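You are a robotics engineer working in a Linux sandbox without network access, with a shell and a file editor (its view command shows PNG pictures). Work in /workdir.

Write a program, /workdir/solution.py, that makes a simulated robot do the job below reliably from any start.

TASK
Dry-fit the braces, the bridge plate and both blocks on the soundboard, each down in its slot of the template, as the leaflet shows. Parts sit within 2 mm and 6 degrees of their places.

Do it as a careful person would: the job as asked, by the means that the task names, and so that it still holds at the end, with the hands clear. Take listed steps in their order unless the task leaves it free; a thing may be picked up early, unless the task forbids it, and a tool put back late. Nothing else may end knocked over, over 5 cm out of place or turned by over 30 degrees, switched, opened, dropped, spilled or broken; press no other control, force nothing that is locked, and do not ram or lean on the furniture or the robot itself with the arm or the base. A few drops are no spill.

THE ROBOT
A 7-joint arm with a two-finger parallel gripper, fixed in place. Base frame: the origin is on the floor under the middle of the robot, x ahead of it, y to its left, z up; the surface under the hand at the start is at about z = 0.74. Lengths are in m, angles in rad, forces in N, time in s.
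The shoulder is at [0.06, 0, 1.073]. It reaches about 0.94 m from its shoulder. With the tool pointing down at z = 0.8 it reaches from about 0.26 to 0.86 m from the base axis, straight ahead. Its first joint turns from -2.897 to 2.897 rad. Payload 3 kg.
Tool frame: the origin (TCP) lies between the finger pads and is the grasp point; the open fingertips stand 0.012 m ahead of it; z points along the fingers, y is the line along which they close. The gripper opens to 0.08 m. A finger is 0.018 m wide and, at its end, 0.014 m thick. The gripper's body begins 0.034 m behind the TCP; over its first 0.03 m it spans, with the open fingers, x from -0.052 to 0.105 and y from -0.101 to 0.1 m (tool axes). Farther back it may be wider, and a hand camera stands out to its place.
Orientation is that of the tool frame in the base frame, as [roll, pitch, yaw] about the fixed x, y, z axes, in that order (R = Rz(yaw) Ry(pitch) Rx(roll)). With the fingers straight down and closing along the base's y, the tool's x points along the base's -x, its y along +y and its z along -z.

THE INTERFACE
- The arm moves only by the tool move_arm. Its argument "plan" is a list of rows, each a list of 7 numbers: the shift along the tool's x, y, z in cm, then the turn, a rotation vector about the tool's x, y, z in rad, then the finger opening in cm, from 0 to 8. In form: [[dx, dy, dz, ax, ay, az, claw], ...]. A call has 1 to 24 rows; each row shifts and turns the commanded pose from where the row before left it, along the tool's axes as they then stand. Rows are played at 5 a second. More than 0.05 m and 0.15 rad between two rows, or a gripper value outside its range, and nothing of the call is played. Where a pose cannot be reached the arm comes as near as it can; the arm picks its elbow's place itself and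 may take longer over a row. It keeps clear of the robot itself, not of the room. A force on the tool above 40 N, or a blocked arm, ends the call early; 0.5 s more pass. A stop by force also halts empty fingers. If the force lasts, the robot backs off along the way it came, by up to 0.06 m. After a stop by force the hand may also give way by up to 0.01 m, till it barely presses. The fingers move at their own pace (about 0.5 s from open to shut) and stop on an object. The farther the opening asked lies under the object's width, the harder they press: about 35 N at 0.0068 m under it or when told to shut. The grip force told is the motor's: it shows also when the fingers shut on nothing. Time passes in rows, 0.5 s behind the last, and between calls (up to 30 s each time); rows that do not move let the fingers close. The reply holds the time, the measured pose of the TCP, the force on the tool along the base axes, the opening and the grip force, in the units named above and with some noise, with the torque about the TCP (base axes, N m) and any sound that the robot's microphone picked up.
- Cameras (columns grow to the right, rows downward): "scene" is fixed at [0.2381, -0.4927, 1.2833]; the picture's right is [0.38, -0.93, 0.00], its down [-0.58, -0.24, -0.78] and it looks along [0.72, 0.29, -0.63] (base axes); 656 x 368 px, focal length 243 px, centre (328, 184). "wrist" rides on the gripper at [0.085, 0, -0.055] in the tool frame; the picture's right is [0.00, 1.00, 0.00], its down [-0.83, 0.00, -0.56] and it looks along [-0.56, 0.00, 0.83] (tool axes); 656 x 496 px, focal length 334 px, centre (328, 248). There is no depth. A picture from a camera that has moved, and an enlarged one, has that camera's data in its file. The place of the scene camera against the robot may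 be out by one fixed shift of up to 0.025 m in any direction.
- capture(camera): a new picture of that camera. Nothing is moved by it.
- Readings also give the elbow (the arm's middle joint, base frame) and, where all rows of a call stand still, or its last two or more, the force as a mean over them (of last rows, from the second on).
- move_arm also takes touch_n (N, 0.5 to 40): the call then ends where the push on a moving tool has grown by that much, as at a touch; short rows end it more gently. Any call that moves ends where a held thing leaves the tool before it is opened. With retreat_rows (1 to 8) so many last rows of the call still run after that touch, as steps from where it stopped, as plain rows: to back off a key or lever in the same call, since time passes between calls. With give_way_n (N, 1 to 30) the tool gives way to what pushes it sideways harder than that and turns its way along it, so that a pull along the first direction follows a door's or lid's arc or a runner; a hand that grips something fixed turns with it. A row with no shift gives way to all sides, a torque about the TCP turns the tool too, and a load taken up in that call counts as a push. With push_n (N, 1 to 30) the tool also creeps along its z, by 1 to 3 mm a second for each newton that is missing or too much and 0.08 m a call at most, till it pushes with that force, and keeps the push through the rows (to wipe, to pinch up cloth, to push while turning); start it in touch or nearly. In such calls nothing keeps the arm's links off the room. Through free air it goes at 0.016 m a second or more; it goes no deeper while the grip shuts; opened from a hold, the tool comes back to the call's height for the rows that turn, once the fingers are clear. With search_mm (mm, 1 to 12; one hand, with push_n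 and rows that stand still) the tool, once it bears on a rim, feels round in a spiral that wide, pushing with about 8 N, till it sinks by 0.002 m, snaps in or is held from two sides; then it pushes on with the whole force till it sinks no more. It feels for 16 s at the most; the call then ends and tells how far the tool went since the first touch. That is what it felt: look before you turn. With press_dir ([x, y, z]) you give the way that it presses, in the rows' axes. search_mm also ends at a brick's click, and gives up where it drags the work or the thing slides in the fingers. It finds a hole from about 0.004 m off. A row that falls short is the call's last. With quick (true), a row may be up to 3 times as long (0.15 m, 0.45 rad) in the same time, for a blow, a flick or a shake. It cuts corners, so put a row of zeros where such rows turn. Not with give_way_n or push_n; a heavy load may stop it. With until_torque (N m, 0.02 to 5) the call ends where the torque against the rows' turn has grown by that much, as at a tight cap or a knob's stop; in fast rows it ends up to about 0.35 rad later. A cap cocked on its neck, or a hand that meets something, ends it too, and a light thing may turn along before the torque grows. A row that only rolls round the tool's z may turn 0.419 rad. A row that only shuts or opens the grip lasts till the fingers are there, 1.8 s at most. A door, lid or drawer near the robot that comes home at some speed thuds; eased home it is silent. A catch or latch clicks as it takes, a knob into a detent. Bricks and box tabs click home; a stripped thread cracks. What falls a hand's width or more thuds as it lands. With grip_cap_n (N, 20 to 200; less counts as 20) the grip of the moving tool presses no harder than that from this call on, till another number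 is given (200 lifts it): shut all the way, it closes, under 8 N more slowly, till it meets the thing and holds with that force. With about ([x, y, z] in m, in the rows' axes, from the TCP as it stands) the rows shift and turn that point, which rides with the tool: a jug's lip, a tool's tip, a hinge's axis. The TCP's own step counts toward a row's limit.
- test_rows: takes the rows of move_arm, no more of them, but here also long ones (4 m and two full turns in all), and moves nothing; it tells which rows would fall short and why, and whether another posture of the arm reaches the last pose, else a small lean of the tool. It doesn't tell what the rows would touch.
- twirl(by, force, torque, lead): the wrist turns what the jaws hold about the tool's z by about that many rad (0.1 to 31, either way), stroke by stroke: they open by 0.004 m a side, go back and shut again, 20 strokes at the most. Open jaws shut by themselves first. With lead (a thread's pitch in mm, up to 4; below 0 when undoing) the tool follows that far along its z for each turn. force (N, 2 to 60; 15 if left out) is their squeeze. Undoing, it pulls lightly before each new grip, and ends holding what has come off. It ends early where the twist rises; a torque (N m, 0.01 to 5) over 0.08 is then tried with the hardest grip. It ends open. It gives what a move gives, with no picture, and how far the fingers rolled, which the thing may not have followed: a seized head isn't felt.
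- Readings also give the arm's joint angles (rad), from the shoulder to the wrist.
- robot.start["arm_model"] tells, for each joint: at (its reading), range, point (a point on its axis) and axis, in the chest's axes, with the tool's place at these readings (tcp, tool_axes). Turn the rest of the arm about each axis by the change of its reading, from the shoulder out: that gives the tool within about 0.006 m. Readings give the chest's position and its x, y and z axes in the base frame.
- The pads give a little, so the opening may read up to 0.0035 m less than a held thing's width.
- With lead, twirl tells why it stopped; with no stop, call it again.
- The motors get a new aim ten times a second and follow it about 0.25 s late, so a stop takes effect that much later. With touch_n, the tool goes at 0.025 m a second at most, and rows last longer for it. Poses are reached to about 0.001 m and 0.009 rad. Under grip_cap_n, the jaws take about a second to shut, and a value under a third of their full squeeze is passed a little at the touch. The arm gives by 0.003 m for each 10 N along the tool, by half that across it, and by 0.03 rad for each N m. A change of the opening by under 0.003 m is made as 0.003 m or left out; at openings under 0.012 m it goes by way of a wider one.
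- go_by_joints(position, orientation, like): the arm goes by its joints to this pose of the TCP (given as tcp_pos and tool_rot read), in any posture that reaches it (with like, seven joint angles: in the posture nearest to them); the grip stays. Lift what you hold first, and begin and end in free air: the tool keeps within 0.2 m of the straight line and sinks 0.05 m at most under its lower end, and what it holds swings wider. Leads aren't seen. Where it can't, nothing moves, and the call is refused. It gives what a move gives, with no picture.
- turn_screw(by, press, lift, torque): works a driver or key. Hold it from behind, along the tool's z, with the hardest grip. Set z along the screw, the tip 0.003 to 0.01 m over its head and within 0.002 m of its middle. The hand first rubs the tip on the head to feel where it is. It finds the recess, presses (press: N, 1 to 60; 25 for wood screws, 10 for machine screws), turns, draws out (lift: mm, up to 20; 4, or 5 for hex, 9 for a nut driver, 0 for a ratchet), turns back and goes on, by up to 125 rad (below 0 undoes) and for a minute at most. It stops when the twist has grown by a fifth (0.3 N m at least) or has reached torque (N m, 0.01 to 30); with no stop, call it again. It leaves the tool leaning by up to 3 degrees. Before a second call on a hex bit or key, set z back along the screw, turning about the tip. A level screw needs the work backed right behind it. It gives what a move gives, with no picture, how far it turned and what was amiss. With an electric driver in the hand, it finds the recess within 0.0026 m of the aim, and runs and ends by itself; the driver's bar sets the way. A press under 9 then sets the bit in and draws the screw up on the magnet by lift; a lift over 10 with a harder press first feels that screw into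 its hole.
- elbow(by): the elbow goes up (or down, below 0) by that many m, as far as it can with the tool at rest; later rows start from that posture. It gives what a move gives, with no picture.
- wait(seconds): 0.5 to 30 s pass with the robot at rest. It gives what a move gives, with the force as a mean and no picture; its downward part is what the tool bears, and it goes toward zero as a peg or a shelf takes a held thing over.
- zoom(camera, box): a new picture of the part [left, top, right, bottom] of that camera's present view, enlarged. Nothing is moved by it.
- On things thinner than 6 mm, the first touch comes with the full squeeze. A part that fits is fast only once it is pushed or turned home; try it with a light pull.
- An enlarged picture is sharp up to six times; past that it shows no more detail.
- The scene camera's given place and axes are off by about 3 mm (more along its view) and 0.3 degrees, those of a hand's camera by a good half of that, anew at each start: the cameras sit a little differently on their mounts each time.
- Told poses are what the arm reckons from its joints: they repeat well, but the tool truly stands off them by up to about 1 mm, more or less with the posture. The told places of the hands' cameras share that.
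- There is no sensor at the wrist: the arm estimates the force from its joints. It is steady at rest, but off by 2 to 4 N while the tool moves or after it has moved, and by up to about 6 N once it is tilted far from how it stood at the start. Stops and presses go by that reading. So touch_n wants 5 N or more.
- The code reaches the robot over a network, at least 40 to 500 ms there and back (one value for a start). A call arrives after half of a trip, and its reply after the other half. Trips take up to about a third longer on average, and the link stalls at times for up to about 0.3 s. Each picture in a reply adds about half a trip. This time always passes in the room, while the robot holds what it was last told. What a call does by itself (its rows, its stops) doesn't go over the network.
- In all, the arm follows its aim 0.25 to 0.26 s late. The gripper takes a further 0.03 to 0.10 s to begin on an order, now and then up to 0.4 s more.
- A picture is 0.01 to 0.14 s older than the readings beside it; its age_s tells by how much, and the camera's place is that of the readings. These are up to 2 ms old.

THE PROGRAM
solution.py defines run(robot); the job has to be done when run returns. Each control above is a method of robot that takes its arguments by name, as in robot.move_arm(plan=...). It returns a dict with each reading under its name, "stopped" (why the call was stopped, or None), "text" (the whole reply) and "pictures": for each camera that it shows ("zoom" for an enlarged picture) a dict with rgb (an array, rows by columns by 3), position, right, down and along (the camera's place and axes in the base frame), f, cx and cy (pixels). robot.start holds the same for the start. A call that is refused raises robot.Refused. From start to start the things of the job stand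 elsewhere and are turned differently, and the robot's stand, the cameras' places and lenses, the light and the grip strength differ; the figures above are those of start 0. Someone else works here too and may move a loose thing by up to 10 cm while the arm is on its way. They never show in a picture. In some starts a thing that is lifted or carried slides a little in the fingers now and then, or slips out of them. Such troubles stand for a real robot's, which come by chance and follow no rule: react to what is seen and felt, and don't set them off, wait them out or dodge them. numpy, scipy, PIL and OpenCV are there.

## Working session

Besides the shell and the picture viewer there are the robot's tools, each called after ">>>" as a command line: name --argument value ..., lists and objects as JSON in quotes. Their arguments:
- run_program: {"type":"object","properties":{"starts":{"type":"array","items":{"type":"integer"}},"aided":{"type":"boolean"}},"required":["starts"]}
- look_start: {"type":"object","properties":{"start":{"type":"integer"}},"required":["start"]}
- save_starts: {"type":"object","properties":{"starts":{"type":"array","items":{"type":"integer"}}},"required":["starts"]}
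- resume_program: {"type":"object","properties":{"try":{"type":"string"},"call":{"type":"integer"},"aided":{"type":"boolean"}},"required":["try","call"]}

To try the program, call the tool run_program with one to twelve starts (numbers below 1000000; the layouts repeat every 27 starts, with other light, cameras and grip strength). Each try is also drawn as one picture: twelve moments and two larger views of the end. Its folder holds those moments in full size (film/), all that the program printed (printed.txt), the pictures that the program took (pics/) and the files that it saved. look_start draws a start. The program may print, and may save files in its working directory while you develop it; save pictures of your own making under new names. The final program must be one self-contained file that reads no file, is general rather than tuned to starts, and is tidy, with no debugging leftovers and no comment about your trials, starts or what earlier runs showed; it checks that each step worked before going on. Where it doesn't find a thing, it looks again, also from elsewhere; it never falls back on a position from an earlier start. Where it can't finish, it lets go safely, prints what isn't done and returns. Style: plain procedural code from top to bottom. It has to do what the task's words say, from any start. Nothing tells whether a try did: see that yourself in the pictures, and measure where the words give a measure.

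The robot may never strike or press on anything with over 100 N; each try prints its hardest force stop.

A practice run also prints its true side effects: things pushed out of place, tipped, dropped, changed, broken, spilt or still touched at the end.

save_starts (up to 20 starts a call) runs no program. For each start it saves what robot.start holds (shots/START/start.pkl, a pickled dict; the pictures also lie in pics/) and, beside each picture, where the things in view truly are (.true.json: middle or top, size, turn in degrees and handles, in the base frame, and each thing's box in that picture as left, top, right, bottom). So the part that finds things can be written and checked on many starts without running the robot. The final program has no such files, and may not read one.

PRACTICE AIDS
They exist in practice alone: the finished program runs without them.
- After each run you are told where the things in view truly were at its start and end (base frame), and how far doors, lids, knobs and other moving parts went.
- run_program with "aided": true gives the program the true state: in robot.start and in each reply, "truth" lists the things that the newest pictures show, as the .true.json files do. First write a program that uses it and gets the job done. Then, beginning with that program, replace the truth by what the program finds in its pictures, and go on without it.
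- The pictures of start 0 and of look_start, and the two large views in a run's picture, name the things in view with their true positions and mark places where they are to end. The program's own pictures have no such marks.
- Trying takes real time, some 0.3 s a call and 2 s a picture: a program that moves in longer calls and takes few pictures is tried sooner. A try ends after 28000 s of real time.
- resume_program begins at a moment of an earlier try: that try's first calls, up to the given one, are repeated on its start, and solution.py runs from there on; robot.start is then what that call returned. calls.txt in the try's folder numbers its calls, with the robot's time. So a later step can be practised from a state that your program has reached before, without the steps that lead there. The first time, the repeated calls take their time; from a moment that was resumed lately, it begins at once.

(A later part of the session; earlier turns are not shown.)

```bash
cd /workdir && cat src/e_move.py src/f_cal.py src/g_plan.py
```

```text
# ---------------------------------------------------------------- room for the hand

def box(pose, span):
    """A box as its middle's pose and its half sizes."""
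    span = np.array(span) * MM
    return pose @ frame(span.mean(1)), (span[:, 1] - span[:, 0]) / 2


def part_box(kind, pose):
    length, width, height = SIZES[kind]
    return box(pose, [(-length / 2, length / 2), (-width / 2, width / 2), (0, height)])


def hand_boxes(opening):
    half = opening / MM / 2
    fingers = [[(-x, x), sorted((side * (half + inner), side * (half + outer))), heights]
               for x, inner, outer, heights in FINGER_SPANS for side in (-1, 1)]
    return [box(np.eye(4), span) for span in fingers + HAND_SPANS]


def fixed_boxes(job):
    leaflet = job.board @ frame((LEAFLET_FOOT, 0, -BOARD), (0, LEAFLET_LEAN, 0))
    bench = [(-900, 500), (-1200, 700), (-90, -BOARD / MM)]
    boxes = [box(job.board, span) for span in [bench, BOARD_SPAN] + FURNITURE] + [box(leaflet, LEAFLET_SPAN)]
    return boxes if job.riser is None else boxes + [box(job.riser, RISER_SPAN)]


def obstacles(job, but):
    """The boxes of the bench, the other fixed things, and all parts but one."""
    return fixed_boxes(job) + [part_box(p.kind, p.pose) for p in job.parts if p is not but]


def gaps(tools, riders, boxes):
    """The gap between each of some boxes and those that ride on the tool, for each tool pose."""
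    mine = (np.array(tools)[:, None] @ np.array([b[0] for b in riders]))[:, :, None]
    relative = inverse(np.array([b[0] for b in boxes])) @ mine
    turn, shift = relative[..., :3, :3], relative[..., :3, 3]
    own, other = np.array([b[1] for b in riders])[:, None], np.array([b[1] for b in boxes])
    base, columns = np.eye(3), np.moveaxis(turn, -1, 0)
    widest = np.full(shift.shape[:-1], -np.inf)
    for axis in [*base, *columns, *(np.cross(b, c) for b in base for c in columns)]:
        axis = np.broadcast_to(axis, shift.shape)
        norm = np.linalg.norm(axis, axis=-1)
        room = (abs((axis * shift).sum(-1)) - (abs(axis) * other).sum(-1)
                - (abs(np.einsum("...i,...ij->...j", axis, turn)) * own).sum(-1))
        widest = np.maximum(widest, np.where(norm > 0.05, room / np.maximum(norm, 0.05), -np.inf))
    return widest.min(1)


def reach_left(job, stance):
    """How much farther the arm could stretch there; -1 if its wrist or its last joint can't take that stance."""
    x, y, z = apply(inverse(tool_pose(stance)), job.shoulder)
    aside, back = np.hypot(x, y) - WRIST_ASIDE, -z - WRIST_BACK
    span = np.hypot(aside, back)
    if not 0.25 < span < ARM_REACH:
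        return -1
    bend = np.arctan2(aside, back) - np.arccos((FOREARM ** 2 + span ** 2 - UPPER_ARM ** 2) / (2 * FOREARM * span))
    facing = stance[3] - np.arctan2(stance[1], stance[0] - job.shoulder[0])
    twist = facing + wrap(np.arctan2(y, x) - facing)
    return ARM_REACH - span if bend > LEAST_BEND and TWIST_RANGE[0] < twist < TWIST_RANGE[1] else -1


def in_reach(job, stance):
    return reach_left(job, stance) > 0


# ---------------------------------------------------------------- moving

def note(job, reply):
    job.tool = frame(reply["tcp_pos"], Rotation.from_euler("xyz", reply["tool_rot"]).as_rotvec())
    job.opening, job.joints, job.time = reply["opening"], reply["joint angles"], reply["t"]


def take_stand(job):
    """Count further moves from where the hand is now."""
    job.aim, job.stance = job.tool, stance_of(job.tool)


def between(start, waypoints, step, turn_step):
    """Stances along straight lines through the waypoints."""
    stances = []
    for goal in waypoints:
        count = max(1, np.linalg.norm(goal[:3] - start[:3]) / step, np.linalg.norm(goal[3:] - start[3:]) / turn_step)
        stances.extend(np.linspace(start, goal, int(np.ceil(count - 1e-6)) + 1)[1:])
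        start = goal
    return stances


def lag(job, pose):
    """The shift and the turn by which the hand misses a pose; None if it hasn't got there at all."""
    miss = inverse(pose) @ job.tool
    shift, turn = miss[:3, 3], Rotation.from_matrix(miss[:3, :3]).as_rotvec()
    return np.array([shift, turn]) if np.linalg.norm(shift) < 6 * MM and np.linalg.norm(turn) < 0.05 else None


def move(job, waypoints, step=35 * MM, **options):
    """Move through the waypoints. Tells whether the hand got to the end without a stop."""
    stances = between(job.stance, waypoints, step, 0.13)
    for first in range(0, len(stances), 24):
        poses = [job.aim] + [tool_pose(s) for s in stances[first:first + 24]]
        shifts = [inverse(a) @ b for a, b in zip(poses, poses[1:])]
        rows = [[*map(float, s[:3, 3] * 100), *map(float, Rotation.from_matrix(s[:3, :3]).as_rotvec()), job.claw * 100]
                for s in shifts]
        reply = job.robot.move_arm(plan=rows, **options)
        note(job, reply)
        if not reply["stopped"] and lag(job, poses[-1]) is None:
            note(job, job.robot.wait(seconds=1))
        if reply["stopped"] or lag(job, poses[-1]) is None:
            take_stand(job)
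            return False
        # The rows are relative, so the aim is kept from drifting away from the readings.
        job.aim, job.stance = poses[-1] @ frame(*0.2 * lag(job, poses[-1])), stances[first:first + 24][-1]
    return True


def raised(stance, by):
    return stance + (0, 0, by, 0, 0)


def set_claw(job, opening):
    job.claw = float(opening)
    return move(job, [job.stance])


def highest(job, stance, level):
    """The stance raised as near to a level as the arm reaches."""
    lifted = (raised(stance, by) for by in np.linspace(level - stance[2], 0, 10))
    return next((s for s in lifted if in_reach(job, s)), stance)


def clearance(job, stances):
    """How near the hand and what it holds come to anything in these stances."""
    riders = hand_boxes(max(job.opening, job.claw))
    if job.held:
        riders.append(part_box(job.held.kind, job.grip))
    return gaps([tool_pose(s) for s in stances], riders, obstacles(job, job.held)).min()


def find_way(job, goal):
    """Waypoints up, across and down to a stance, as low as is clear for the hand and what it holds, or None.

    Where the straight way won't do, the hand makes its turn nearer to the robot.
    """
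    best, most_room = None, min(0, clearance(job, [raised(job.stance, 0.1)]) - 2 * MM)
    for rise, (radius, leaning) in product((0, 15, 30, 50, 80, 120, 170), [(None, 1), *product((0.68, 0.58), (0, 1))]):
        level = max(job.stance[2], goal[2]) + rise * MM
        way = [highest(job, end, level) for end in (job.stance, goal)]
        if radius:
            middle = (job.stance + goal)[:2]
            way[1:1] = [np.r_[middle * radius / np.linalg.norm(middle), level, end[3], leaning * end[4]] for end in way]
        stances = between(way[0], way[1:], 20 * MM, 0.1)
        if all(in_reach(job, s) for s in stances[2:]) and (room := clearance(job, stances)) > most_room + MM:
            best, most_room = way + [goal], room
        if most_room > 10 * MM:
            break
    return best


def pace(job):
    """The length of a row in free air. Blocks are tall and go slowly, so that they land upright if they fall."""
    return (18 if job.held and "block" in job.held.kind else 35) * MM


def travel(job, goal):
    way = find_way(job, goal)
    return way is not None and move(job, way, pace(job))


def straighten_arm(job):
    """The elbow wanders sideways from move to move: bring it back up before a joint comes to its end."""
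    if abs(job.joints[2]) < 0.8 and abs(job.joints[4]) < 1.6 and job.joints[5] > 0.1:
        return
    if not travel(job, HOME):
        move(job, [raised(job.stance, HOME[2] - job.stance[2]), HOME])
    if np.linalg.norm(job.tool[:3, 3] - HOME[:3]) < 0.07:
        try:
            note(job, job.robot.go_by_joints(position=HOME[:3].tolist(), orientation=[np.pi, 0, np.pi], like=HOME_POSTURE))
        except job.robot.Refused:
            return
        take_stand(job)


def view_stance(point, distance, yaw, tilt):
    """The stance from which the camera looks at a point, along a heading and tilted up from straight down."""
    stance = np.r_[0, 0, 0, yaw, tilt - CAMERA_TILT]
    along = np.array([np.sin(tilt) * np.cos(yaw), np.sin(tilt) * np.sin(yaw), -np.cos(tilt)])
    stance[:3] = point - distance * along - apply(tool_pose(stance), CAMERA_AT)
    return stance_of(tool_pose(stance))


def look_at(job, point, distance, yaw, tilt):
    """A picture of a point, taken from as near to the wanted view as the arm reaches."""
    job.claw = 0.08
    straighten_arm(job)
    for turn, extra in product((0, 0.5, -0.5, 1, -1, 2, -2), (0, 0.2, 0.4, 0.6)):
        stance = view_stance(point, distance, yaw + turn, tilt + extra)
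        way = in_reach(job, stance) and clearance(job, [stance]) > 12 * MM and find_way(job, stance)
        if way:
            move(job, way)
            break
    return snap(job)


# ---------------------------------------------------------------- getting ready

def find_board(job):
    """Find the template: in the first picture, or else from high above other places."""
    pic = develop(job, job.robot.start["pictures"]["wrist"])
    for y in (0, -0.25, 0.25, None):
        board, score = match_soundboard(pic, np.array([0.6, 0, 0.74 + BOARD]), 0.35, np.arange(60) * 6 * DEG, 6 * MM)
        board, score = match_soundboard(pic, board[:3, 3], 0.02, heading(board) + np.arange(-5, 6) * DEG, 2 * MM)
        board, count = fit_template(pic, board, ~pic.free, [5 * MM] * 3 + [0.005, 0.005, 0.02], [3 * MM, 2 * MM, MM, MM])
        if score > 0.6 and count > 300:
            job.board = frame(board[:3, 3], (0, 0, heading(board)))
            return True
        if y is not None:
            move(job, [view_stance(np.array([0.6, y, 0.74]), 0.4, 0, 0.4)])
            pic = snap(job)
    return False


def calibrate(job):
    """Feel the template's height, then find the camera's mounting error and the light's colour."""
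    spot = np.r_[apply(job.board, (0, 35 * MM, TEMPLATE + TIP)), heading(job.board), 0]
    straighten_arm(job)
    job.claw = 0
    if not (travel(job, raised(spot, 30 * MM)) and move(job, [raised(spot, 10 * MM)], 5 * MM, touch_n=6)):
        return False
    if move(job, [raised(spot, -12 * MM)], MM, touch_n=5):
        return False
    note(job, job.robot.wait(seconds=0.5))
    job.board[2, 3] = job.tool[2, 3] - TIP - TEMPLATE
    move(job, [raised(job.stance, 40 * MM)])

    views, bench = [], []
    around = np.array([(x, y, -BOARD) for x in np.arange(-0.35, 0.15, 0.01) for y in np.arange(-0.5, 0.5, 0.01)
                       if x < -0.19 or abs(y) > 0.28])
    for yaw in (90, 0, -90):
        pic = look_at(job, job.board[:3, 3], 0.2, heading(job.board) + yaw * DEG, CAMERA_TILT)
        board, count = fit_template(pic, job.board, ~pic.free, [5 * MM] * 3 + [0.01] * 3, [4 * MM, 3 * MM, 2 * MM, MM, MM])
        if count > 300:
            views.append((pic.told, inverse(pic.camera) @ board))
        pixels = project(pic, apply(job.board, around))
        bench.extend(sample(pic.rgb, pixels)[sample(pic.free, pixels) > 0.99])
    if len(views) < 2:
        return False
    marks = np.array([(x, y, 0) for x in (-0.06, 0.06) for y in (-0.06, 0.06)])

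    def misfit(x):
        places = apply(job.board @ frame((*x[6:8], 0), (0, 0, x[8])), marks)
        errors = [apply(told @ frame(x[:3], x[3:6]) @ seen, marks) - places for told, seen in views]
        return np.r_[np.ravel(errors) / (0.5 * MM), x[:3] / (3 * MM), x[3:6] / 0.004]

    x = least_squares(misfit, np.zeros(9)).x
    job.mount, job.board = frame(x[:3], x[3:6]), job.board @ frame((*x[6:8], 0), (0, 0, x[8]))
    job.white = np.float32(1 / np.median(bench / (np.mean(bench, 1, keepdims=True) + 1e-3), 0))
    return True


def new_job(robot):
    job = SimpleNamespace(robot=robot, mount=np.eye(4), white=np.ones(3, np.float32), parts=[], held=None, grip=None,
                          board=None, riser=None, claw=0.08, width=0, waiting=[], failed=[], stood_at=np.zeros(3))
    note(job, robot.start)
    take_stand(job)
    job.shoulder = np.add(robot.start["chest position"], robot.start["arm_model"]["point"][1])
    return job


# ---------------------------------------------------------------- choosing grasps

def grasp(part, hold, squeezed, width, opening, fits, cost):
    """A way to grip a part.

    Once gripped, the part has the pose squeezed, and hold is the tool's pose in that frame. fits tells whether
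    the part can go into its slot like that; serves lists the grasps that this one makes room for.
    """
    return SimpleNamespace(part=part, kind=part.kind, hold=hold, squeezed=squeezed, stance=stance_of(squeezed @ hold),
                           width=width * MM, opening=opening * MM, fits=fits, cost=cost, goal=None, serves=[])


def tip_heights(part, on_rest, tight, lean, skew, endways):
    """How far over a part's underside the lowest point of the fingertips may be, in mm."""
    height, steep = SIZES[part.kind][2], abs(lean) < 0.2
    if part.kind == "bridge plate":
        return [tips for tips in [-0.3] * int(steep) + [-3, -6, -9] * on_rest if not skew or tips + 18 * abs(np.sin(lean)) < 1.5]
    if part.kind.endswith("block"):
        return [height - 28] + [height - 17] * (tight and not steep) if abs(skew) < 0.5 else []
    if endways:
        return [] if skew else [1.5]
    if part.stray or LYING in part.kind or not steep:
        return [2]
    return [4.8] + [height - 7] * (tight and height > 12)


def breadth(part, fingers):
    """How far apart, in mm, fingers about a level frame have to be to pass a part."""
    outline = np.pad(footprint(part.kind), ((0, 0), (0, 1)))
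    x, y, _ = apply(inverse(fingers) @ part.pose, np.linspace(outline, np.roll(outline, -1, 0), 100)).T / MM
    return round(2 * abs(y[abs(x) < 10]).max(), 1)


def grasps(part, on_rest, spare):
    """The ways to grip a part with so many mm to spare between the fingers. A skew grip turns it as it closes."""
    length, width, _ = SIZES[part.kind]
    block, plate, ready = "block" in part.kind, part.kind == "bridge plate", not part.stray and LYING not in part.kind
    most = 48 if plate else 19 if block else length / 2 - 0.7 * min(45, 0.255 * length)
    offsets = np.linspace(-most, most, 5 if block else 2 * int(min(most / 3, 12)) + 1)
    places = [(s, yaw, width) for s in offsets for yaw in (0, 180)] + [(0, yaw, length) for yaw in (90, -90) if length < 70]
    skews = np.array((0, -10, 10, -20, 20, -30, 30) if plate else (0, -20, 20, -40, 40) if length < 70 else (0,)) * DEG
    for (s, yaw, held), skew in product(places, skews):
        # A finger that meets one of the plate's slanted ends would drive it away.
        if plate and abs(s) + 0.3 * abs(skew) / DEG > most + 0.1:
            continue
        # On its rest the plate has to turn about a point near its middle, or it would tip off.
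        pivot, endways = 0.3 * s if on_rest else s, held != width
        squeezed = part.pose @ frame((pivot * MM, 0, 0), (0, 0, skew)) @ frame((-pivot * MM, 0, 0))
        opening = breadth(part, squeezed @ frame((s * MM, 0, 0), (0, 0, yaw * DEG))) + spare
        for lean in LEANS:
            for tips in tip_heights(part, on_rest, spare < 8, lean, skew, endways):
                hold = tool_pose(np.r_[s * MM, 0, (tips + 9 * abs(np.sin(lean))) * MM, yaw * DEG, lean]) @ frame((0, 0, -TIP))
                fits = ready and abs(lean) < 0.2 and (block or not endways) and not (plate and (skew or tips < -1))
                cost = abs(lean) / 0.15 + abs(skew) / 0.08 + abs(s) / (0.25 * length) + 2 * endways + min(tips, 0) / 6
                yield grasp(part, hold, squeezed, held, opening, fits, cost + 8 - spare)


def righting_grasps(part, spare):
    """The ways to grip a short part on its side by its ends and at a slant, so that the hand can turn it upright.

    Down at the bench the hand can't make the whole quarter turn: a brace tips the rest of the way by itself.
    """
    length, height, width = SIZES[part.kind]
    for lean in (45, 40) * (LYING in part.kind and length < 70):
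        if "block" in part.kind:
            hold = tool_pose(np.r_[0, (16.5 - width / 2) * MM, (height - 10) * MM, -90 * DEG, lean * DEG])
            squeezed = part.pose @ lying_frame(part.kind)
        else:
            hold = fingertip_pose((0, 0, 0), -90 * DEG, (69 - lean) * DEG)
            squeezed = part.pose @ fingertip_pose((0, (height / 2 - 6) * MM, 0.3 * MM), -90 * DEG, -lean * DEG) @ inverse(hold)
        option = grasp(part, hold, squeezed, length, length + 2 * spare, False, -lean / 5 - spare)
        option.kind = family(part.kind)
        yield option


def hand_gaps(job, stances, opening, part):
    """How near the hand comes to the fixed things and to each other part, in each stance."""
    tools, riders = [tool_pose(s) for s in stances], hand_boxes(opening)
    bench, board, *others = fixed_boxes(job)
    tips, rest = riders[:2], riders[2:]
    fixed = gaps(tools, rest, [bench, board] + others).min(1)
    beside_board = body(part)[:, 2].min() < job.board[2, 3] - 5 * MM
    fixed = np.minimum(fixed, gaps(tools, tips, others + [board] * bool(beside_board)).min(1))
    near = [p for p in job.parts if p is not part and np.linalg.norm(p.pose[:2, 3] - part.pose[:2, 3]) < 0.35]
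    return fixed, gaps(tools, riders, [part_box(p.kind, p.pose) for p in near] + [bench])[:, :-1], near


def squeeze_cost(gap):
    return np.where(gap > 1.5 * MM, np.maximum(0, 7 * MM - gap) / MM, np.inf)


def pick_options(job, part):
    """All grasps of a part that the arm reaches, with their costs and the parts that are in their way."""
    on_rest = job.riser is None and bool(part.pose[2, 3] - job.board[2, 3] + BOARD > RISER - 2 * MM) and not part.stray
    found = []
    for spare in (8, 4.5):
        options = [o for o in (*grasps(part, on_rest, spare), *righting_grasps(part, spare))
                   if o.opening <= 0.08 and in_reach(job, o.stance) and in_reach(job, raised(o.stance, HOVER))]
        for opening in {o.opening for o in options}:
            group = [o for o in options if o.opening == opening]
            fixed, loose, near = hand_gaps(job, [o.stance for o in group], opening, part)
            for option, to_fixed, to_loose in zip(group, fixed, loose):
                option.blockers = [p for p, gap in zip(near, to_loose) if gap <= 1.5 * MM]
                option.cost += squeeze_cost(min([to_fixed, *to_loose[to_loose > 1.5 * MM]]))
                option.cost += max(0, 4 - reach_left(job, option.stance) / (3 * MM))
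                option.cost += 4 * sum(np.allclose(option.stance, s, 0, 0.012) for s in job.failed)
        found += [o for o in options if np.isfinite(o.cost)]
        if any(o.cost < 4 and not o.blockers for o in found):
            break
    return sorted(found, key=lambda o: o.cost)


def slot_goals(job, slot):
    """The poses that a slot's part may end in."""
    pose = job.board @ slot_pose(slot)
    one_way = slot[0] == "bridge plate" or "cross" in slot[0]
    return [pose] if one_way else [pose, pose @ frame(turn=(0, 0, np.pi))]


def plan_fitting(job, options, slot):
    """Give each grasp the goal to which it can take its part straight away, if any, and add the cost of that."""
    extra = np.full(len(options), np.inf)
    for goal in slot_goals(job, slot):
        stances = [stance_of(goal @ option.hold) for option in options]
        usable = [i for i, stance in enumerate(stances) if options[i].fits and in_reach(job, stance)
                  and apply(inverse(options[i].hold), corners(slot[0]))[:, 0].max() < IN_VIEW]
        for width in {options[i].width for i in usable}:
            group = [i for i in usable if options[i].width == width][:80]
            ghost = Part(slot[0], goal)
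            fixed, loose, _ = hand_gaps(job, [stances[i] for i in group], width + 6 * MM, ghost)
            for i, gap in zip(group, np.column_stack([fixed, loose]).min(1)):
                cost = squeeze_cost(gap + MM) + abs(stances[i][3] - options[i].stance[3]) / 3
                if cost < extra[i]:
                    extra[i], options[i].goal = cost, goal
    for option, cost in zip(options, extra):
        option.cost += cost if option.goal is not None else 30 if slot[0] == "bridge plate" else 12


def on_free_bench(job, points):
    """Whether points lie over the stretch of the bench where parts may be set down."""
    low, high = np.array(PARKING).T * MM
    places = apply(inverse(job.board), points)[..., :2]
    return np.all((places > low) & (places < high))


def parking_places(job, part, hold, opening):
    """Free places on the bench for a part that is held like this, the best first.

    At a good place the part can be gripped anew from either end, and it is in the way of no waiting grasp.
    """
    length, _, height = np.array(SIZES[part.kind]) * MM
    others = obstacles(job, part)[1:]
    others += [(tool_pose(o.stance) @ pose, half) for o in job.waiting for pose, half in hand_boxes(o.opening)]
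    low, high = np.array(PARKING).T * MM
    places = np.array([job.board @ frame((x, y, -BOARD), (0, 0, turn * DEG)) for turn in range(0, 360, 45)
                       for x in np.arange(low[0], high[0], 0.03) for y in np.arange(low[1], high[1], 0.04)])
    room = gaps(places, [part_box(part.kind, np.eye(4))], others).min(1)
    ends = [(-length / 2, 0, 0), (length / 2, 0, 0)]
    usable = np.array([free > 15 * MM and 0.5 < np.hypot(*p[:2, 3]) < 0.79 and on_free_bench(job, apply(p, ends))
                       and in_reach(job, stance_of(p @ hold)) for p, free in zip(places, room)])
    turned = np.array([stance_of(p @ hold)[3] for p in places]) - stance_of(part.pose @ hold)[3]
    away = np.linalg.norm(places[:, :2, 3] - part.pose[:2, 3], axis=1)
    score = np.minimum(room, 0.04 + height) - 0.03 * away - 0.004 * abs(turned) - ~usable
    best = np.argsort(-score)[:400]
    places, score, usable = places[best], score[best], usable[best]
    usable &= gaps(places @ hold, hand_boxes(opening), others).min(1) > 10 * MM
    regrips = [o.squeezed @ o.hold for o in righting_grasps(Part(part.kind, np.eye(4)), 0)] or [
        tool_pose((x, 0, max(height - 16 * MM, 14 * MM), yaw, 0)) for x, yaw in ((-length / 4, 0), (length / 4, np.pi))]
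    for regrip in regrips:
        tools = places @ regrip
        clear = gaps(tools, hand_boxes(opening), others).min(1) > 5 * MM
        score += 0.03 * (clear & [in_reach(job, stance_of(tool)) for tool in tools])
    return [places[i] for i in np.argsort(-score) if usable[i]][:12]
```

```bash
cd /workdir && cat src/h_hand.py src/i_job.py
```

```text
# ---------------------------------------------------------------- picking and placing

def holding(job):
    return -4 * MM < job.opening - job.width < 3 * MM


def touch_down(job, stance, past):
    """Go down to a stance and a little past it, till something is touched, and ease off."""
    move(job, [raised(stance, -past)], MM, touch_n=8)
    move(job, [raised(stance, job.tool[2, 3] - stance[2] + MM)])


def pick(job, option):
    """Go down from above a part, grip it and lift it."""
    part, stance = option.part, option.stance
    job.claw, job.width, job.waiting = float(option.opening), option.width, option.serves
    if move(job, [raised(stance, 20 * MM)], 10 * MM, touch_n=8):
        move(job, [stance], 2 * MM, touch_n=8)
    if job.tool[2, 3] < stance[2] + 3 * MM:
        if not set_claw(job, 0):
            set_claw(job, 0)        # fingertips that catch on the bench halt the fingers
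        if not option.fits and option.width / 2 < job.opening < option.opening - 4 * MM:
            job.width = job.opening
        if holding(job):
            if part.kind == "bridge plate" and job.riser is None and not part.stray:
                job.riser = part.pose
            part.kind, part.pose = option.kind, option.squeezed
            job.held, job.grip = part, inverse(job.tool) @ part.pose
            return move(job, [raised(stance, 25 * MM)], 8 * MM) and holding(job)
    return False


def let_go(job):
    """Open the fingers a little and rise straight up."""
    if job.held:
        job.held.pose = job.tool @ job.grip
    job.held = None
    set_claw(job, min(0.08, max(job.width, job.opening) + 6 * MM))
    move(job, [raised(job.stance, 45 * MM)], 10 * MM)


def locate_held(job, pic):
    """Measure how the part lies in the fingers. Tells whether it still lies as it was gripped."""
    kind, expected = job.held.kind, job.tool @ job.grip
    hidden = cover(pic, [body(p) for p in job.parts if p is not job.held], 1)
    pose, share, agree = fit_part(pic, kind, expected, hidden, IN_HAND, [4 * MM, 2 * MM, MM, MM])
    debug("held", inverse(expected) @ pose, share, agree, end_signs(pic, kind, pose, hidden))
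    job.grip = inverse(job.tool) @ pose
    ends = "block" in kind or end_signs(pic, kind, pose, hidden).min() >= 0
    return agree > 0.7 and ends and np.linalg.norm(pose[:3, 3] - expected[:3, 3]) < 3 * MM


def seen_board(job, pic):
    """The board's pose as this picture shows it, if it shows enough of the template's lines."""
    bodies = [apply(job.tool @ job.grip, corners(p.kind)) if p is job.held else body(p) for p in job.parts]
    hidden = cover(pic, bodies, 1)
    board, count = fit_template(pic, job.board, hidden, [MM] * 3 + [0.002] * 3, [2.5 * MM, 1.5 * MM, MM])
    debug("board", inverse(job.board) @ board, count)
    return board if count >= 35 else job.board


def feel_in(job, stance, slack=0.2 * MM):
    """If the hand stands higher than a stance, press lightly and feel round till the part has dropped into its slot."""
    for enough in (slack, 1.6 * MM):
        if job.tool[2, 3] - stance[2] > enough and job.opening > 3 * MM:
            reply = job.robot.move_arm(plan=[[0] * 7] * 3, push_n=12, search_mm=3)
            if not reply["stopped"]:
                # The arm is still sprung against the slot; a stop at a touch takes that off.
                reply = job.robot.move_arm(plan=[[0, 0, 0.1, 0, 0, 0, 0]] * 8, touch_n=2)
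            note(job, reply)
            take_stand(job)
            debug("feel", (job.tool[:3, 3] - stance[:3]).round(4) / MM)


def insert(job, option):
    """Bring the held part over its slot, aim it by sight, lower it into the slot and let go.

    The plate is no thicker than the template: the fingertips stop on that, and the plate drops the rest.
    """
    part, in_board = option.part, inverse(job.board) @ option.goal
    plate = part.kind == "bridge plate"
    for allowed in (5.5 * MM if plate else 2.5 * MM, 6.5 * MM):
        if not (travel(job, raised(stance_of(option.goal @ inverse(job.grip)), 19 * MM)) and holding(job)):
            return False
        pic = snap(job)
        if not locate_held(job, pic):
            return False
        goal = seen_board(job, pic) @ in_board
        stance = stance_of(goal @ inverse(job.grip))
        move(job, [raised(stance, 16 * MM)], 1.5 * MM)
        touch_down(job, stance, 2 * MM)
        debug("down", inverse(goal) @ job.tool @ job.grip)
        if not plate:
            feel_in(job, stance, (1.2 if "block" in part.kind else 0.2) * MM)
        if job.tool[2, 3] - stance[2] < allowed and holding(job):
            let_go(job)
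            part.pose = option.goal
            return True
    return False


def park(job):
    """Set the held part down on a free place of the bench."""
    part, hold = job.held, inverse(job.grip)
    for place in parking_places(job, part, hold, job.width + 8 * MM):
        stance = stance_of(place @ hold)
        way = find_way(job, raised(stance, 15 * MM))
        if way:
            if not (holding(job) and move(job, way, pace(job)) and holding(job)):
                return False
            touch_down(job, stance, 10 * MM)
            held = holding(job)
            let_go(job)
            part.pose, part.stray = place, False
            return held
    return False


def give_up_hold(job):
    """Free the hand after a failed step: whatever it still holds is first lowered till it rests."""
    if job.held and job.opening > 3 * MM and not park(job) and job.held and job.opening > 3 * MM:
        touch_down(job, job.stance, job.stance[2] - job.board[2, 3] + BOARD)
    let_go(job)


def sits_in_slot(job, pic, part):
    """Whether a picture shows a part down in its slot; None if it shows too little of it."""
    goal = seen_board(job, pic) @ inverse(job.board) @ part.pose
    hidden = cover(pic, [body(p) for p in job.parts if p is not part], 1)
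    pose, share, agree = fit_part(pic, part.kind, goal, hidden, RESTING, [6 * MM, 4 * MM, 2 * MM, MM], 2.5 * MM)
    off = np.linalg.norm(apply(pose, corners(part.kind)) - apply(goal, corners(part.kind)), axis=1).max()
    debug("seated", part, inverse(goal) @ pose, off / MM, share, agree)
    return None if share < 0.3 else bool(agree > 0.85 and off < (2.3 if "block" in part.kind else 1.7) * MM)


def side_view(job, part, tilt=40, turn=0):
    """A picture of a part from across its length."""
    length, _, height = np.array(SIZES[part.kind]) * MM
    across = wrap(2 * heading(part.pose) + 100 * DEG) / 2 + 40 * DEG
    return look_at(job, apply(part.pose, (0, 0, height / 2)), 0.15 + 0.25 * length + height, across + turn, tilt * DEG)


def settle(job, part, slot):
    """If a part lies at its slot, see whether it is down in it. The plate is pressed home if it isn't."""
    pose, kind = part.pose, part.kind
    for goal in slot_goals(job, slot) * (kind in (slot[0], family(slot[0]))):
        apart = min(np.abs(apply(pose @ frame(turn=(0, 0, turn)), corners(kind)) - apply(goal, corners(kind))).max()
                    for turn in (0, np.pi)[:1 + (kind != "bridge plate")])
        if apart < 6 * MM:
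            part.kind, part.pose = slot[0], goal
            if kind == "bridge plate":
                stance = fingertip_stance(apply(goal, (0, 0, TEMPLATE)), heading(goal) + 90 * DEG, 0)
                if press(job, part, stance, []):
                    feel_in(job, stance)
                    move(job, [raised(job.stance, 45 * MM)], 10 * MM)
            if sits_in_slot(job, side_view(job, part), part):
                part.slot, part.stray = slot, False
                return True
            part.kind, part.pose = kind, pose
            break
    return False


# ---------------------------------------------------------------- shifting what can't be gripped

def fingertip_stance(point, yaw, lean):
    return stance_of(fingertip_pose(point, yaw, lean))


def set_tips(job, part, stance, shifts):
    """Bring the shut fingertips over a stance, if the hand has room there and for some shifts from there."""
    stances = [stance] + [stance + np.r_[shift, 0, 0] for shift in shifts]
    fixed, loose, _ = hand_gaps(job, stances, 0, part)
    if min(fixed.min(), loose.min(initial=1)) < 2 * MM or not all(in_reach(job, s) for s in stances):
        return False
    job.claw = 0
    return travel(job, raised(stance, 18 * MM))


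def press(job, part, stance, shifts):
    """Set the shut fingertips on a part. Tells whether they touch it."""
    return set_tips(job, part, stance, shifts) and not move(job, [raised(stance, -10 * MM)], MM, touch_n=6)


def stroke(job, part, stance, shifts):
    """Press the shut fingertips on a part and draw them along. Tells whether that was done."""
    if not press(job, part, stance, shifts):
        return False
    pressed = raised(stance, job.tool[2, 3] - stance[2] - MM)
    move(job, [pressed] + [pressed + np.r_[shift, 0, 0] for shift in shifts], 4 * MM, touch_n=25)
    move(job, [raised(job.stance, 45 * MM)], 10 * MM)
    return True


def roll_up(job, part):
    """Try to stand a lying brace up: press on it near its underside and roll it over that edge."""
    _, width, height = np.array(SIZES[part.kind]) * MM
    moved = frame(part.pose[:3, 1] * 20 * MM) @ part.pose
    if gaps([moved], [part_box(part.kind, np.eye(4))], obstacles(job, part)[1:]).min() < 5 * MM:
        return False
    point, shifts = apply(part.pose, (0, width / 2 - 0.4 * height, height)), height * ROLL_PATH @ part.pose[:3, :3].T
    return any(stroke(job, part, fingertip_stance(point, heading(part.pose) + way * 90 * DEG, way * 10 * DEG), shifts)
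               for way in (1, -1))


def shove(job, part, shift):
    """Push a low part along at its foot, with the shut fingers behind it. Tells whether that was done."""
    way, middle = shift / np.linalg.norm(shift), part.pose[:3, 3]
    behind = middle + way * (((body(part) - middle) @ way).min() - 13 * MM) + (0, 0, 1.5 * MM)
    for turn in (0, np.pi):
        stance = fingertip_stance(behind, np.arctan2(way[1], way[0]) + turn, 0)
        if set_tips(job, part, stance, [shift / 2, shift]) and move(job, [stance], 2 * MM, touch_n=8):
            move(job, [stance + np.r_[shift + 4 * MM * way, 0, 0]], 4 * MM, touch_n=12)
            back = job.stance - np.r_[4 * MM * way, 0, 0]
            move(job, [back, raised(back, 45 * MM)], 10 * MM)
            return True
    return False


def helpful_shifts(job, part, ways):
    """The shifts in these directions from a part's length that take it to where it can be gripped, the shortest first."""
    own, others = [part_box(part.kind, np.eye(4))], obstacles(job, part)[1:]
    allowed = np.minimum(gaps([part.pose], own, others)[0] - 0.5 * MM, 3 * MM)
    for distance, way in product((25, 50, 100, 150), ways):
        shift = apply(frame(turn=(0, 0, heading(part.pose) + way * DEG)), (distance * MM, 0, 0))
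        path = [frame(share * shift) @ part.pose for share in np.linspace(0.1, 1, 10)]
        if (on_free_bench(job, path[-1][:3, 3]) and np.all(gaps(path, own, others) > allowed)
                and any(o.blockers in ([], [part]) for o in pick_options(job, Part(part.kind, path[-1])))):
            yield shift


def shift_clear(job, part):
    """Push a part to where it can be gripped, or else draw it there: lengthwise first, as a brace tips over sideways."""
    length, _, height = np.array(SIZES[part.kind]) * MM
    if height < 16 * MM and any(shove(job, part, shift) for shift in helpful_shifts(job, part, (90, -90, 0, 180))):
        return True
    return any(stroke(job, part, fingertip_stance(apply(part.pose, (x * length, 0, height)), yaw * DEG, lean * DEG),
                      [shift / 2, shift])
               for ways in ((0, 180), (90, -90, 45, -45, 135, -135)) for shift in helpful_shifts(job, part, ways)
               for lean, x, yaw in product((0, 15, -15), (0, 0.2, -0.2), range(0, 360, 45)))


# ---------------------------------------------------------------- the job

def candidates(job, kind):
    """The loose parts that are, or may be, of a kind."""
    return [p for p in job.parts if p.slot is None and p.kind in (kind, family(kind))]


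def missing(job):
    """The kinds of which fewer parts are known than the template takes."""
    found, wanted = [family(p.kind) for p in job.parts], [family(slot[0]) for slot in SLOTS]
    return [kind for kind in dict.fromkeys(wanted) if found.count(kind) < wanted.count(kind)]


def survey_view(job, view):
    x, y, distance, yaw, tilt = view
    point = apply(job.board, (x * MM, y * MM, -BOARD))
    return look_at(job, point, distance * MM, heading(job.board) + yaw * DEG, tilt * DEG)


def view_down(job, point, distance):
    return look_at(job, point, distance, np.arctan2(point[1], point[0]), 0)


def survey(job, kinds):
    """Look over the bench, from one place after another, till every part of these kinds is known."""
    for view in SURVEY:
        if set(kinds) & set(missing(job)):
            update_parts(job, survey_view(job, view))


def read_notch(job, part):
    """Look at a cross brace from the side to tell which of the two it is and where its notch lies."""
    for tilt, turn in ((35, 0), (48, 0), (40, np.pi)):
        pic = side_view(job, part, tilt, turn)
        update_parts(job, pic)
        for other in candidates(job, "cross brace"):
            sight = apply(inverse(other.pose), pic.camera[:3, 3])
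            found = notch_side(pic, other) if other.seen is pic and abs(sight[1]) > 0.4 * sight[2] else None
            if found:
                other.kind, other.pose = found[0], other.pose @ frame(turn=(0, 0, np.pi * (found[1] < 0)))
        if part.kind != "cross brace" or part not in job.parts:
            return


def first_grasp(job, options, serves):
    """The best of these grasps or, if parts are in its way, the first grasp that clears them away."""
    tried, waiting = [], [o.part for o in serves]
    for option in sorted(options, key=lambda o: o.cost + 14 * len(o.blockers)):
        if not option.blockers:
            option.serves = serves
            return option
        if len(serves) < 2 and option.blockers not in tried and not any(p.slot or p in waiting for p in option.blockers):
            tried.append(option.blockers)
            clearing = [first_grasp(job, pick_options(job, p), serves + [option]) for p in option.blockers]
            if all(clearing):
                return min(clearing, key=lambda o: o.cost)
    return None


def find_stray(job, kind, spot):
    """Look for a part that may lie anywhere and any way round: first about a spot, then all over."""
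    close, best = max(0.17, SIZES[kind][0] * MM), (None, 0.3)
    for view in [None] + BOARD_VIEWS[:1] + SURVEY:
        pic = survey_view(job, view) if view else view_down(job, spot, 0.28)
        known = list(job.parts)
        update_parts(job, pic)
        # What seems to be the part is looked at again, from straight above.
        job.parts = [p for p in job.parts if p in known or p.kind != kind]
        for middle, *_ in stray_patches(job, pic, kind, spot)[:3]:
            found = fit_stray(job, view_down(job, middle, close), kind, middle)
            best = max(best, found, key=lambda f: f[1])
            if best[1] > 0.6:
                return best[0]
        if view and best[0]:
            break
    return best[0]


def rescue(job, part, shift_first):
    """Make one move toward standing a part on the free bench. Tells whether there was any to make."""
    if LYING in part.kind and SIZES[part.kind][0] > 70 and not part.stray and roll_up(job, part):
        return True
    option = first_grasp(job, pick_options(job, part), [])
    if (shift_first or option is None) and shift_clear(job, part):
        return True
    if option:
        job.claw = float(option.opening)
        if not (travel(job, raised(option.stance, HOVER)) and pick(job, option) and park(job)):
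            job.failed.append(option.stance)
            give_up_hold(job)
    return option is not None


def recover(job, kind, spot, slot):
    """Find a part that isn't where it should be, and see to it that it stands on the bench again or in the slot."""
    for attempt in range(8):
        part = find_stray(job, kind, spot) if job.time < TIME_LIMIT else None
        if part is None:
            debug("not found")
            return
        debug("found", part.kind, inverse(job.board) @ part.pose, part.stray)
        # A block's ends look alike: one that has toppled is taken to have its underside toward where it stood.
        if part.kind.endswith(TOPPLED) and apply(inverse(part.pose), job.stood_at)[1] < 0:
            part.pose = part.pose @ frame(turn=(0, 0, np.pi))
        job.parts.append(part)
        if not (part.stray or LYING in part.kind) or settle(job, part, slot) or not rescue(job, part, attempt % 3 == 2):
            return
        if part.kind.endswith(TOPPLED):
            job.stood_at = apply(part.pose, (0, 1, 0))
        spot = part.pose[:3, 3]
        job.parts.remove(part)


def next_move(job, slot, parts, facing=None):
    """The grasp to make next: one that takes a part to the slot, or else one that makes this possible."""
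    options = [option for part in parts for option in pick_options(job, part)]
    plan_fitting(job, options, slot)
    for option in options:
        option.cost += 5 * (facing is not None and abs(option.stance[3] - facing) > 1)
    return first_grasp(job, options, [])


def approach(job, slot, option):
    """Go above the part that is to be gripped, check it by sight and settle the grasp. None if it isn't there."""
    for _ in range(4):
        part, above = option.part, raised(option.stance, HOVER)
        job.claw = float(option.opening)
        if not travel(job, above):
            return option, False
        pic = snap(job)
        update_parts(job, pic)
        if part.seen is not pic:
            debug("not confirmed")
            return option, False
        better = next_move(job, slot, [part] if part.kind == slot[0] else candidates(job, slot[0]), above[3])
        if better is None:
            return option, False
        option, change = better, raised(better.stance, HOVER) - above
        if option.part is part and np.linalg.norm(change[3:]) < 0.45:
            return option, np.linalg.norm(change[:3]) < 15 * MM or travel(job, above + change)
        debug("replanned")
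    return option, False


def loose_parts(job, slot):
    """The loose parts that belong in a slot; they are looked for if none is known."""
    kind = slot[0]
    if not candidates(job, kind):
        survey(job, [family(kind)])
    if not candidates(job, kind):
        recover(job, family(kind), job.board[:3, 3], slot)
    for part in candidates(job, kind):
        if part.kind == "cross brace" and part in job.parts:
            read_notch(job, part)
    return [p for p in candidates(job, kind) if p.kind == kind]


def look_again(job, part, slot):
    """Forget where a part was taken to be, and find it anew."""
    job.parts = [p for p in job.parts if p is not part]
    if family(part.kind) in missing(job):
        recover(job, family(part.kind), part.pose[:3, 3], slot)


def attempt_slot(job, slot):
    """Make one move toward filling a slot: fit its part, or clear the way for that."""
    parts = loose_parts(job, slot)
    option = next_move(job, slot, parts)
    if option is None:
        debug("no plan")
        for part in parts[:1]:
            shift_clear(job, part)
            look_again(job, part, slot)
        if not parts:
            job.parts = [p for p in job.parts if p.slot or family(p.kind) != family(slot[0])]
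        return
    debug("plan", option.part.kind, option.hold, option.cost, option.goal is not None)
    straighten_arm(job)
    option, ready = approach(job, slot, option)
    part, job.stood_at = option.part, option.part.pose[:3, 3]
    if ready and pick(job, option) and (park(job) if option.goal is None else insert(job, option)):
        if option.goal is None:
            return
        if sits_in_slot(job, side_view(job, part), part):
            part.slot = slot
            return
    elif ready:
        debug("TROUBLE", job.opening / MM)
        give_up_hold(job)
    job.failed.append(option.stance)
    look_again(job, part, slot)


def filled(job, slot):
    return any(p.slot is slot for p in job.parts)


def fill(job, slot):
    """Put the right part into a slot. Tells whether it sits there."""
    debug("slot", slot)
    for _ in range(ATTEMPTS):
        if filled(job, slot) or job.time > TIME_LIMIT:
            break
        try:
            attempt_slot(job, slot)
        except (job.robot.Refused, ValueError, cv2.error) as error:
            print(f"A move with the {slot[0]} was broken off: {error}")
            take_stand(job)
            give_up_hold(job)
    return filled(job, slot)


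def inspect(job):
    """Look over the whole template, and closely at each part in doubt. Tells whether all sit in their slots."""
    debug("slot", ("end",))
    pics, all_sit = [survey_view(job, view) for view in BOARD_VIEWS], True
    for part in [p for p in job.parts if p.slot]:
        sits = [sits_in_slot(job, pic, part) for pic in pics]
        for tilt, turn in ((40, 0), (20, np.pi)):
            if not any(sits):
                sits.append(sits_in_slot(job, side_view(job, part, tilt, turn), part))
        if False in sits and not any(sits):
            slot, part.slot, all_sit = part.slot, None, False
            look_again(job, part, slot)
    return all_sit


def run(robot):
    job = new_job(robot)
    if not (find_board(job) and calibrate(job)):
        move(job, [raised(job.stance, 50 * MM)])
        print("Nothing is fitted: the template was not found.")
        return
    survey(job, missing(job))
    for _ in range(3):
        if not all(fill(job, slot) for slot in SLOTS) or inspect(job):
            break
    travel(job, HOME)
    left = [slot[0] for slot in SLOTS if not filled(job, slot)]
    print("Not fitted: " + ", ".join(left) if left else "All parts sit in their slots.")
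```

```bash
cd /workdir && ls; ls dev; ls tries 2>/dev/null | tail -30; cat dev/x_debug.py; cat dev/x_resume.py; cat dev/x_fault.py dev/x_rand.py; cat dev/build.py
```

```text
dev
pics
runs
shots
solution.py
src
src_v1
src_v2
src_v3
src_v4
src_v5
src_v6
start0
a.py
ba.py
build.py
e.sh
fing.py
h.py
last.sh
layouts.pkl
lg.sh
lib0.py
mklay.py
mont.py
o1.txt
o2.txt
sf.py
shapefit.py
sm.py
sol.py
t1.py
t2.py
t_all.py
t_board.py
t_dbg.py
t_dbg2.py
t_lay.py
t_parts.py
t_plan.py
t_plan2.py
t_plate.py
t_seat.py
util.py
x_collect.py
x_debug.py
x_exp.py
x_exp2.py
x_exp3.py
x_exp4.py
x_exp5.py
x_exp6.py
x_fault.py
x_par.py
x_rand.py
x_resume.py


def debug(*items):
    out = []
    for it in items:
        if isinstance(it, np.ndarray) and it.shape == (4, 4):
            out.append("[%s | %s]" % (" ".join("%.1f" % v for v in it[:3, 3] * 1000), " ".join("%.1f" % v for v in Rotation.from_matrix(it[:3, :3]).as_rotvec() / DEG)))
        elif isinstance(it, Part):
            near = sorted(_truth[0] or [], key=lambda t: np.linalg.norm(np.array(t["centre"])[:2] - it.pose[:2, 3]))[:1]
            out.append(it.kind[:6] + "".join(" T(%s %s z%.0f/%.0f t%s)" % (t["name"][:4], np.int32(np.round(apply(inverse(it.pose), t["centre"])[:2] * 1000)), t["foot_top_z"][0] * 1000 - 761, t["foot_top_z"][1] * 1000 - 761 - SIZES[it.kind][2], t.get("tilt")) for t in near if "foot_top_z" in t))
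        elif isinstance(it, float):
            out.append("%.2f" % it)
        else:
            out.append(str(it))
    _out(" ".join(out))


import pickle, copy, time, traceback
_t0 = time.time()
_snap, _log, _calls, _file, _truth = snap, [], [0], [], [None]
def _out(text):
    if _file:
        _file[0].write(text + "\n"); _file[0].flush()
    else:
        print(text)
def snap(job):
    pic = _snap(job)
    _log.append(dict(call=_calls[0], told=pic.told, tool=job.tool, opening=job.opening, mount=job.mount, white=job.white, board=job.board, riser=job.riser, grip=job.grip, truth=_truth[0],
                     aim=job.aim, stance=job.stance, claw=job.claw,
                     parts=[{**{k: v for k, v in vars(p).items() if k != "seen"}, "held": p is job.held} for p in job.parts]))
    pickle.dump(_log, open("log.pkl", "wb"))
    _out("  pic %d" % (len(_log) - 1))
    return pic


class _Proxy:
    def __init__(self, robot):
        self._robot = robot
    def __getattr__(self, name):
        what = getattr(self._robot, name)
        if name in ("start", "Refused"):
            return what
        def call(**kw):
            if _calls[0] > 1100 or time.time() - _t0 > 3000:
                raise RuntimeError("dev limit")
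            r = what(**kw)
            _calls[0] += 1
            if name == "zoom":
                pass
            elif name != "capture":
                extra = {k: v for k, v in kw.items() if k != "plan"}
                _out("    #%d t=%.1f %s %d %s -> %s op=%.1f g=%.0f F=%s q=%s e=%s %s %s" % (_calls[0], r["t"], name[:4], len(kw.get("plan", [])), extra or "", np.round(np.array(r["tcp_pos"]) * 1000, 1), r["opening"] * 1000, r["grip_force"], np.round(r["force"], 0), np.round(r["joint angles"], 1), np.int32(np.array(r["elbow"]) * 100), "STOP " + r["stopped"][:75] if r["stopped"] else "",
                     " ".join("SOUND " + l for l in r["text"].splitlines() if "sound" in l.lower() or "heard" in l.lower())))
                if r["stopped"] and "as much as was asked" not in r["stopped"]:
                    _out("STOP<%s>" % r["stopped"][15:60])
            else:
                _truth[0] = r.get("truth")
            return r
        return call

_run = run
def run(robot):
    _file.append(open("log.txt", "w"))
    t = time.process_time()
    try:
        _run(_Proxy(robot))
    except Exception:
        _out("CRASH " + traceback.format_exc())
        print("CRASH")
    _out("cpu %.0f s" % (time.process_time() - t))

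def restore(robot, run, i):
    L = pickle.load(open(f"/workdir/runs/{run}/log.pkl", "rb"))[i]
    _file.append(open("log.txt", "w"))
    job = SimpleNamespace(**L)
    job.robot = _Proxy(robot)
    job.parts = [Part(**{k: v for k, v in p.items() if k != "held"}) for p in L["parts"]]
    for p in job.parts: p.slot = p.slot and SLOTS[SLOTS.index(p.slot)]
    job.held = next((p for p, q in zip(job.parts, L["parts"]) if q["held"]), None)
    job.shoulder = np.array([0.06, 0, 1.073])
    job.joints = robot.start["joint angles"]; job.time = 0; job.failed = []; job.waiting = []; job.stood_at = np.zeros(3); job.width = job.opening + 0.001 if job.held else 0
    return job

# development only: let go of the held part in mid-carry, to practise the recovery
_move = move
_faults = []     # (kind word, share of the way)
def move(job, waypoints, step=35 * MM, **options):
    if job.held and len(waypoints) > 2 and _faults and _faults[0][0] in job.held.kind and job.held.pose[2, 2] > 0.9 and job.grip[2, 2] < -0.9 and LYING not in job.held.kind:
        share = _faults.pop(0)[1]
        stances = between(job.stance, waypoints, step, 0.13)
        k = max(1, int(share * len(stances)))
        poses = [job.aim] + [tool_pose(s) for s in stances[:k + 2]][:24]
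        shifts = [inverse(a) @ b for a, b in zip(poses, poses[1:])]
        rows = [[*map(float, s[:3, 3] * 100), *map(float, Rotation.from_matrix(s[:3, :3]).as_rotvec()), 0 if i < min(k, 22) else job.width * 100 + 1.0] for i, s in enumerate(shifts)]
        note(job, job.robot.move_arm(plan=rows)); take_stand(job)
        _out("FAULT %s %.2f" % (job.held.kind, share))
        set_claw(job, 0)
        return False
    return _move(job, waypoints, step, **options)
_find_stray = find_stray
def find_stray(job, kind, spot):
    p = _find_stray(job, kind, spot)
    if p: debug("TRUTH", p, [(t["name"], t.get("tilt")) for t in _truth[0] or [] if "block" in t["name"]])
    return p

_run2 = run
def run(robot):
    rng = np.random.default_rng(int(abs(robot.start["tcp_pos"][0]) * 1e4 + robot.start["pictures"]["wrist"]["rgb"].sum()) % 100000)
    kinds = [s[0] for s in SLOTS]
    for i in sorted(rng.choice(18, NFAULT, replace=False)):
        _faults.append((kinds[i], rng.uniform(*SHARE)))
    print([(k, round(s, 2)) for k, s in _faults])
    _run2(robot)
import glob,sys
src=''.join(open(f).read() for f in sorted(glob.glob('/workdir/src/[a-y]_*.py')))
open('/workdir/dev/sol.py','w').write(src+open('/workdir/dev/x_debug.py').read())
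if len(sys.argv)>1:
    extra=''.join(open(f).read() for f in sys.argv[1:] if f!='-')
    open('/workdir/solution.py','w').write(src+extra)
print(len(src.splitlines()),'lines')
```

```bash
cd /workdir && ls runs | tail -20; ls runs/068_start49 runs/068_start49/pics | head -80; grep -v "^    #" runs/068_start49/log.txt | head -120; cat dev/util.py; cat dev/t_dbg2.py
```

```text
057_start60
058_start60
059_start60
060_start60
061_start60
062_start60
063_start60
064_start29
064_start34
064_start35
064_start36
064_start45
064_start46
064_start49
064_start50
065_start34
066_start34
067_start49
068_start49
069_start49
runs/068_start49:
calls.txt
film
film.png
log.pkl
log.txt
pics
printed.txt
solution.py

runs/068_start49/pics:
028_wrist.json
028_wrist.png
029_wrist.json
029_wrist.png
038_wrist.json
038_wrist.png
041_wrist.json
041_wrist.png
049_wrist.json
049_wrist.png
051_wrist.json
051_wrist.png
059_wrist.json
059_wrist.png
061_wrist.json
061_wrist.png
080_wrist.json
080_wrist.png
083_wrist.json
083_wrist.png
086_wrist.json
086_wrist.png
089_wrist.json
089_wrist.png
091_wrist.json
091_wrist.png
093_wrist.json
093_wrist.png
096_wrist.json
096_wrist.png
  pic 0
  pic 1
  pic 2
  stray short tone bar 0 [-83.9 469.0 -20.9 | -0.0 0.0 173.4] 1.00 1.00
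  stray short tone bar 0 [-83.4 468.5 -18.7 | 3.4 2.5 173.7] 1.00 1.00
TRUTH short  T(shor [0 1] z-21/-21 t0) [('neck block', 0)]
  pic 3
  pic 4
  stray short tone bar 0 [-84.8 458.5 -20.9 | -0.0 0.0 172.9] 1.00 1.00
  stray short tone bar 0 [-84.3 458.0 -17.9 | 4.5 2.1 173.3] 1.00 1.00
TRUTH short  T(shor [0 1] z-21/-21 t0) [('neck block', 0)]
  pic 5
  pic 6
  stray short tone bar on its side 0 [-86.7 444.6 -20.8 | -0.0 -0.0 -7.3] 1.00 1.00
  stray short tone bar on its side 0 [-86.4 444.2 -18.6 | -2.0 2.2 -7.0] 1.00 1.00
  stray short tone bar 0 [-86.7 447.4 -21.0 | -0.0 -0.0 172.2] 1.00 0.60
  stray short tone bar 0 [-86.5 447.8 -19.1 | -1.8 -5.4 172.2] 1.00 0.65
  stray short tone bar on its side 0 [-91.9 445.9 -21.0 | -0.0 0.0 172.0] 1.00 0.47
  stray short tone bar on its side 0 [-90.0 444.6 -15.0 | 1.2 1.4 172.6] 1.00 0.47
TRUTH short  T(shor [ 0 -1] z-21/-21 t90) [('neck block', 0)]
  pic 7
  pic 8
  pic 9
  pic 10
  stray short tone bar 0 [-163.8 230.0 3.0 | 0.0 -0.0 90.4] 1.00 0.48
  stray short tone bar 0 [-165.4 236.3 17.2 | -9.7 -6.5 90.3] 1.00 0.41
  stray short tone bar on its side 0 [-164.0 212.8 3.0 | -0.0 -0.0 -86.3] 1.00 0.58
  stray short tone bar on its side 0 [-164.3 214.1 11.2 | -8.1 -3.8 -86.4] 1.00 0.58
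  stray short tone bar on its side 0 [-165.6 218.2 3.0 | 0.0 0.0 88.6] 1.00 0.35
  stray short tone bar on its side 0 [-165.7 229.8 3.9 | 0.7 -0.6 93.2] 1.00 0.34
  pic 11
  pic 12
  pic 13
  stray short tone bar 0 [-164.4 230.8 3.0 | -0.0 0.0 90.6] 1.00 0.54
  stray short tone bar 0 [-165.7 238.5 19.3 | -11.8 -7.5 90.1] 1.00 0.32
  stray short tone bar on its side 0 [-165.9 227.8 3.0 | 0.0 -0.0 -90.2] 1.00 0.49
  stray short tone bar on its side 0 [-166.4 220.6 5.4 | -3.9 0.7 -89.6] 1.00 0.95
  stray short tone bar on its side 0 [-166.6 228.2 3.0 | 0.0 0.0 92.1] 1.00 0.39
  stray short tone bar on its side 0 [-166.1 229.1 3.9 | 0.9 -0.5 93.0] 1.00 0.38
TRUTH short  T(shor [-1  0] z-21/-21 t90) [('neck block', 0)]
import numpy as np, cv2, json, pickle
from PIL import Image
def load(path):
    d=json.load(open(path.replace('.png','.json')))
    for k in ('position','right','down','along'): d[k]=np.array(d[k],float)
    d['rgb']=np.array(Image.open(path).convert('RGB'))
    return d
def proj(pic,P):
    D=np.asarray(P)-pic['position']
    z=D@pic['along']
    return np.stack([pic['cx']+pic['f']*(D@pic['right'])/z,pic['cy']+pic['f']*(D@pic['down'])/z],-1)
def rectify(pic,z,x0,x1,y0,y1,res):
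    xs=np.arange(x1,x0,-res);ys=np.arange(y1,y0,-res)
    X,Y=np.meshgrid(xs,ys,indexing='ij')
    uv=proj(pic,np.stack([X,Y,np.full_like(X,z)],-1)).astype(np.float32)-0.5
    return cv2.remap(pic['rgb'],uv[...,0],uv[...,1],cv2.INTER_CUBIC)
import sol
from h import *
for f in sorted(glob.glob('../runs/01[12]_start*/survey.pkl')):
    d=pickle.load(open(f,'rb')); row=[]
    for i in (0,2,3,4):
        v=d['views'][i]
        job=SimpleNamespace(white=d['white'],mount=d['mount'],board=d['board'],tool=v['tool'],opening=v['opening'],parts=[],riser=None)
        pic=develop(job,v['shot']); find_new_parts(job,pic); o=[[],[],[]]
        rb=pic.rgb[...,0]-pic.rgb[...,2]; sm=pic.rgb.sum(2)
        for p in job.parts:
            pts,dirs=outline_points(pic,p.kind,p.pose)
            for k,im in enumerate((pic.chroma,rb,rb/np.sqrt(sm+20))):
                n,off,_=search_across(pic,im,apply(p.pose,pts),dirs@p.pose[:3,:3].T,1.5*MM,1); o[k]+=list(off)
        row.append(' '.join('%5.2f/%.2f'%(np.median(x),np.subtract(*np.percentile(x,[84,16]))/2) for x in o))
    print(f[8:20],' | '.join(row))
d=pickle.load(open('../runs/012_start26/survey.pkl','rb')); im=cv2.GaussianBlur(d['views'][0]['shot']['rgb']*d['white'],(0,0),1)
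for u,v in((480,165),(500,180),(530,165),(555,145),(480,220)): r,g,b=im[v,u]; print(im[v,u],(r-g)/(r-b),(r-b)/(r+g+b+20))
```

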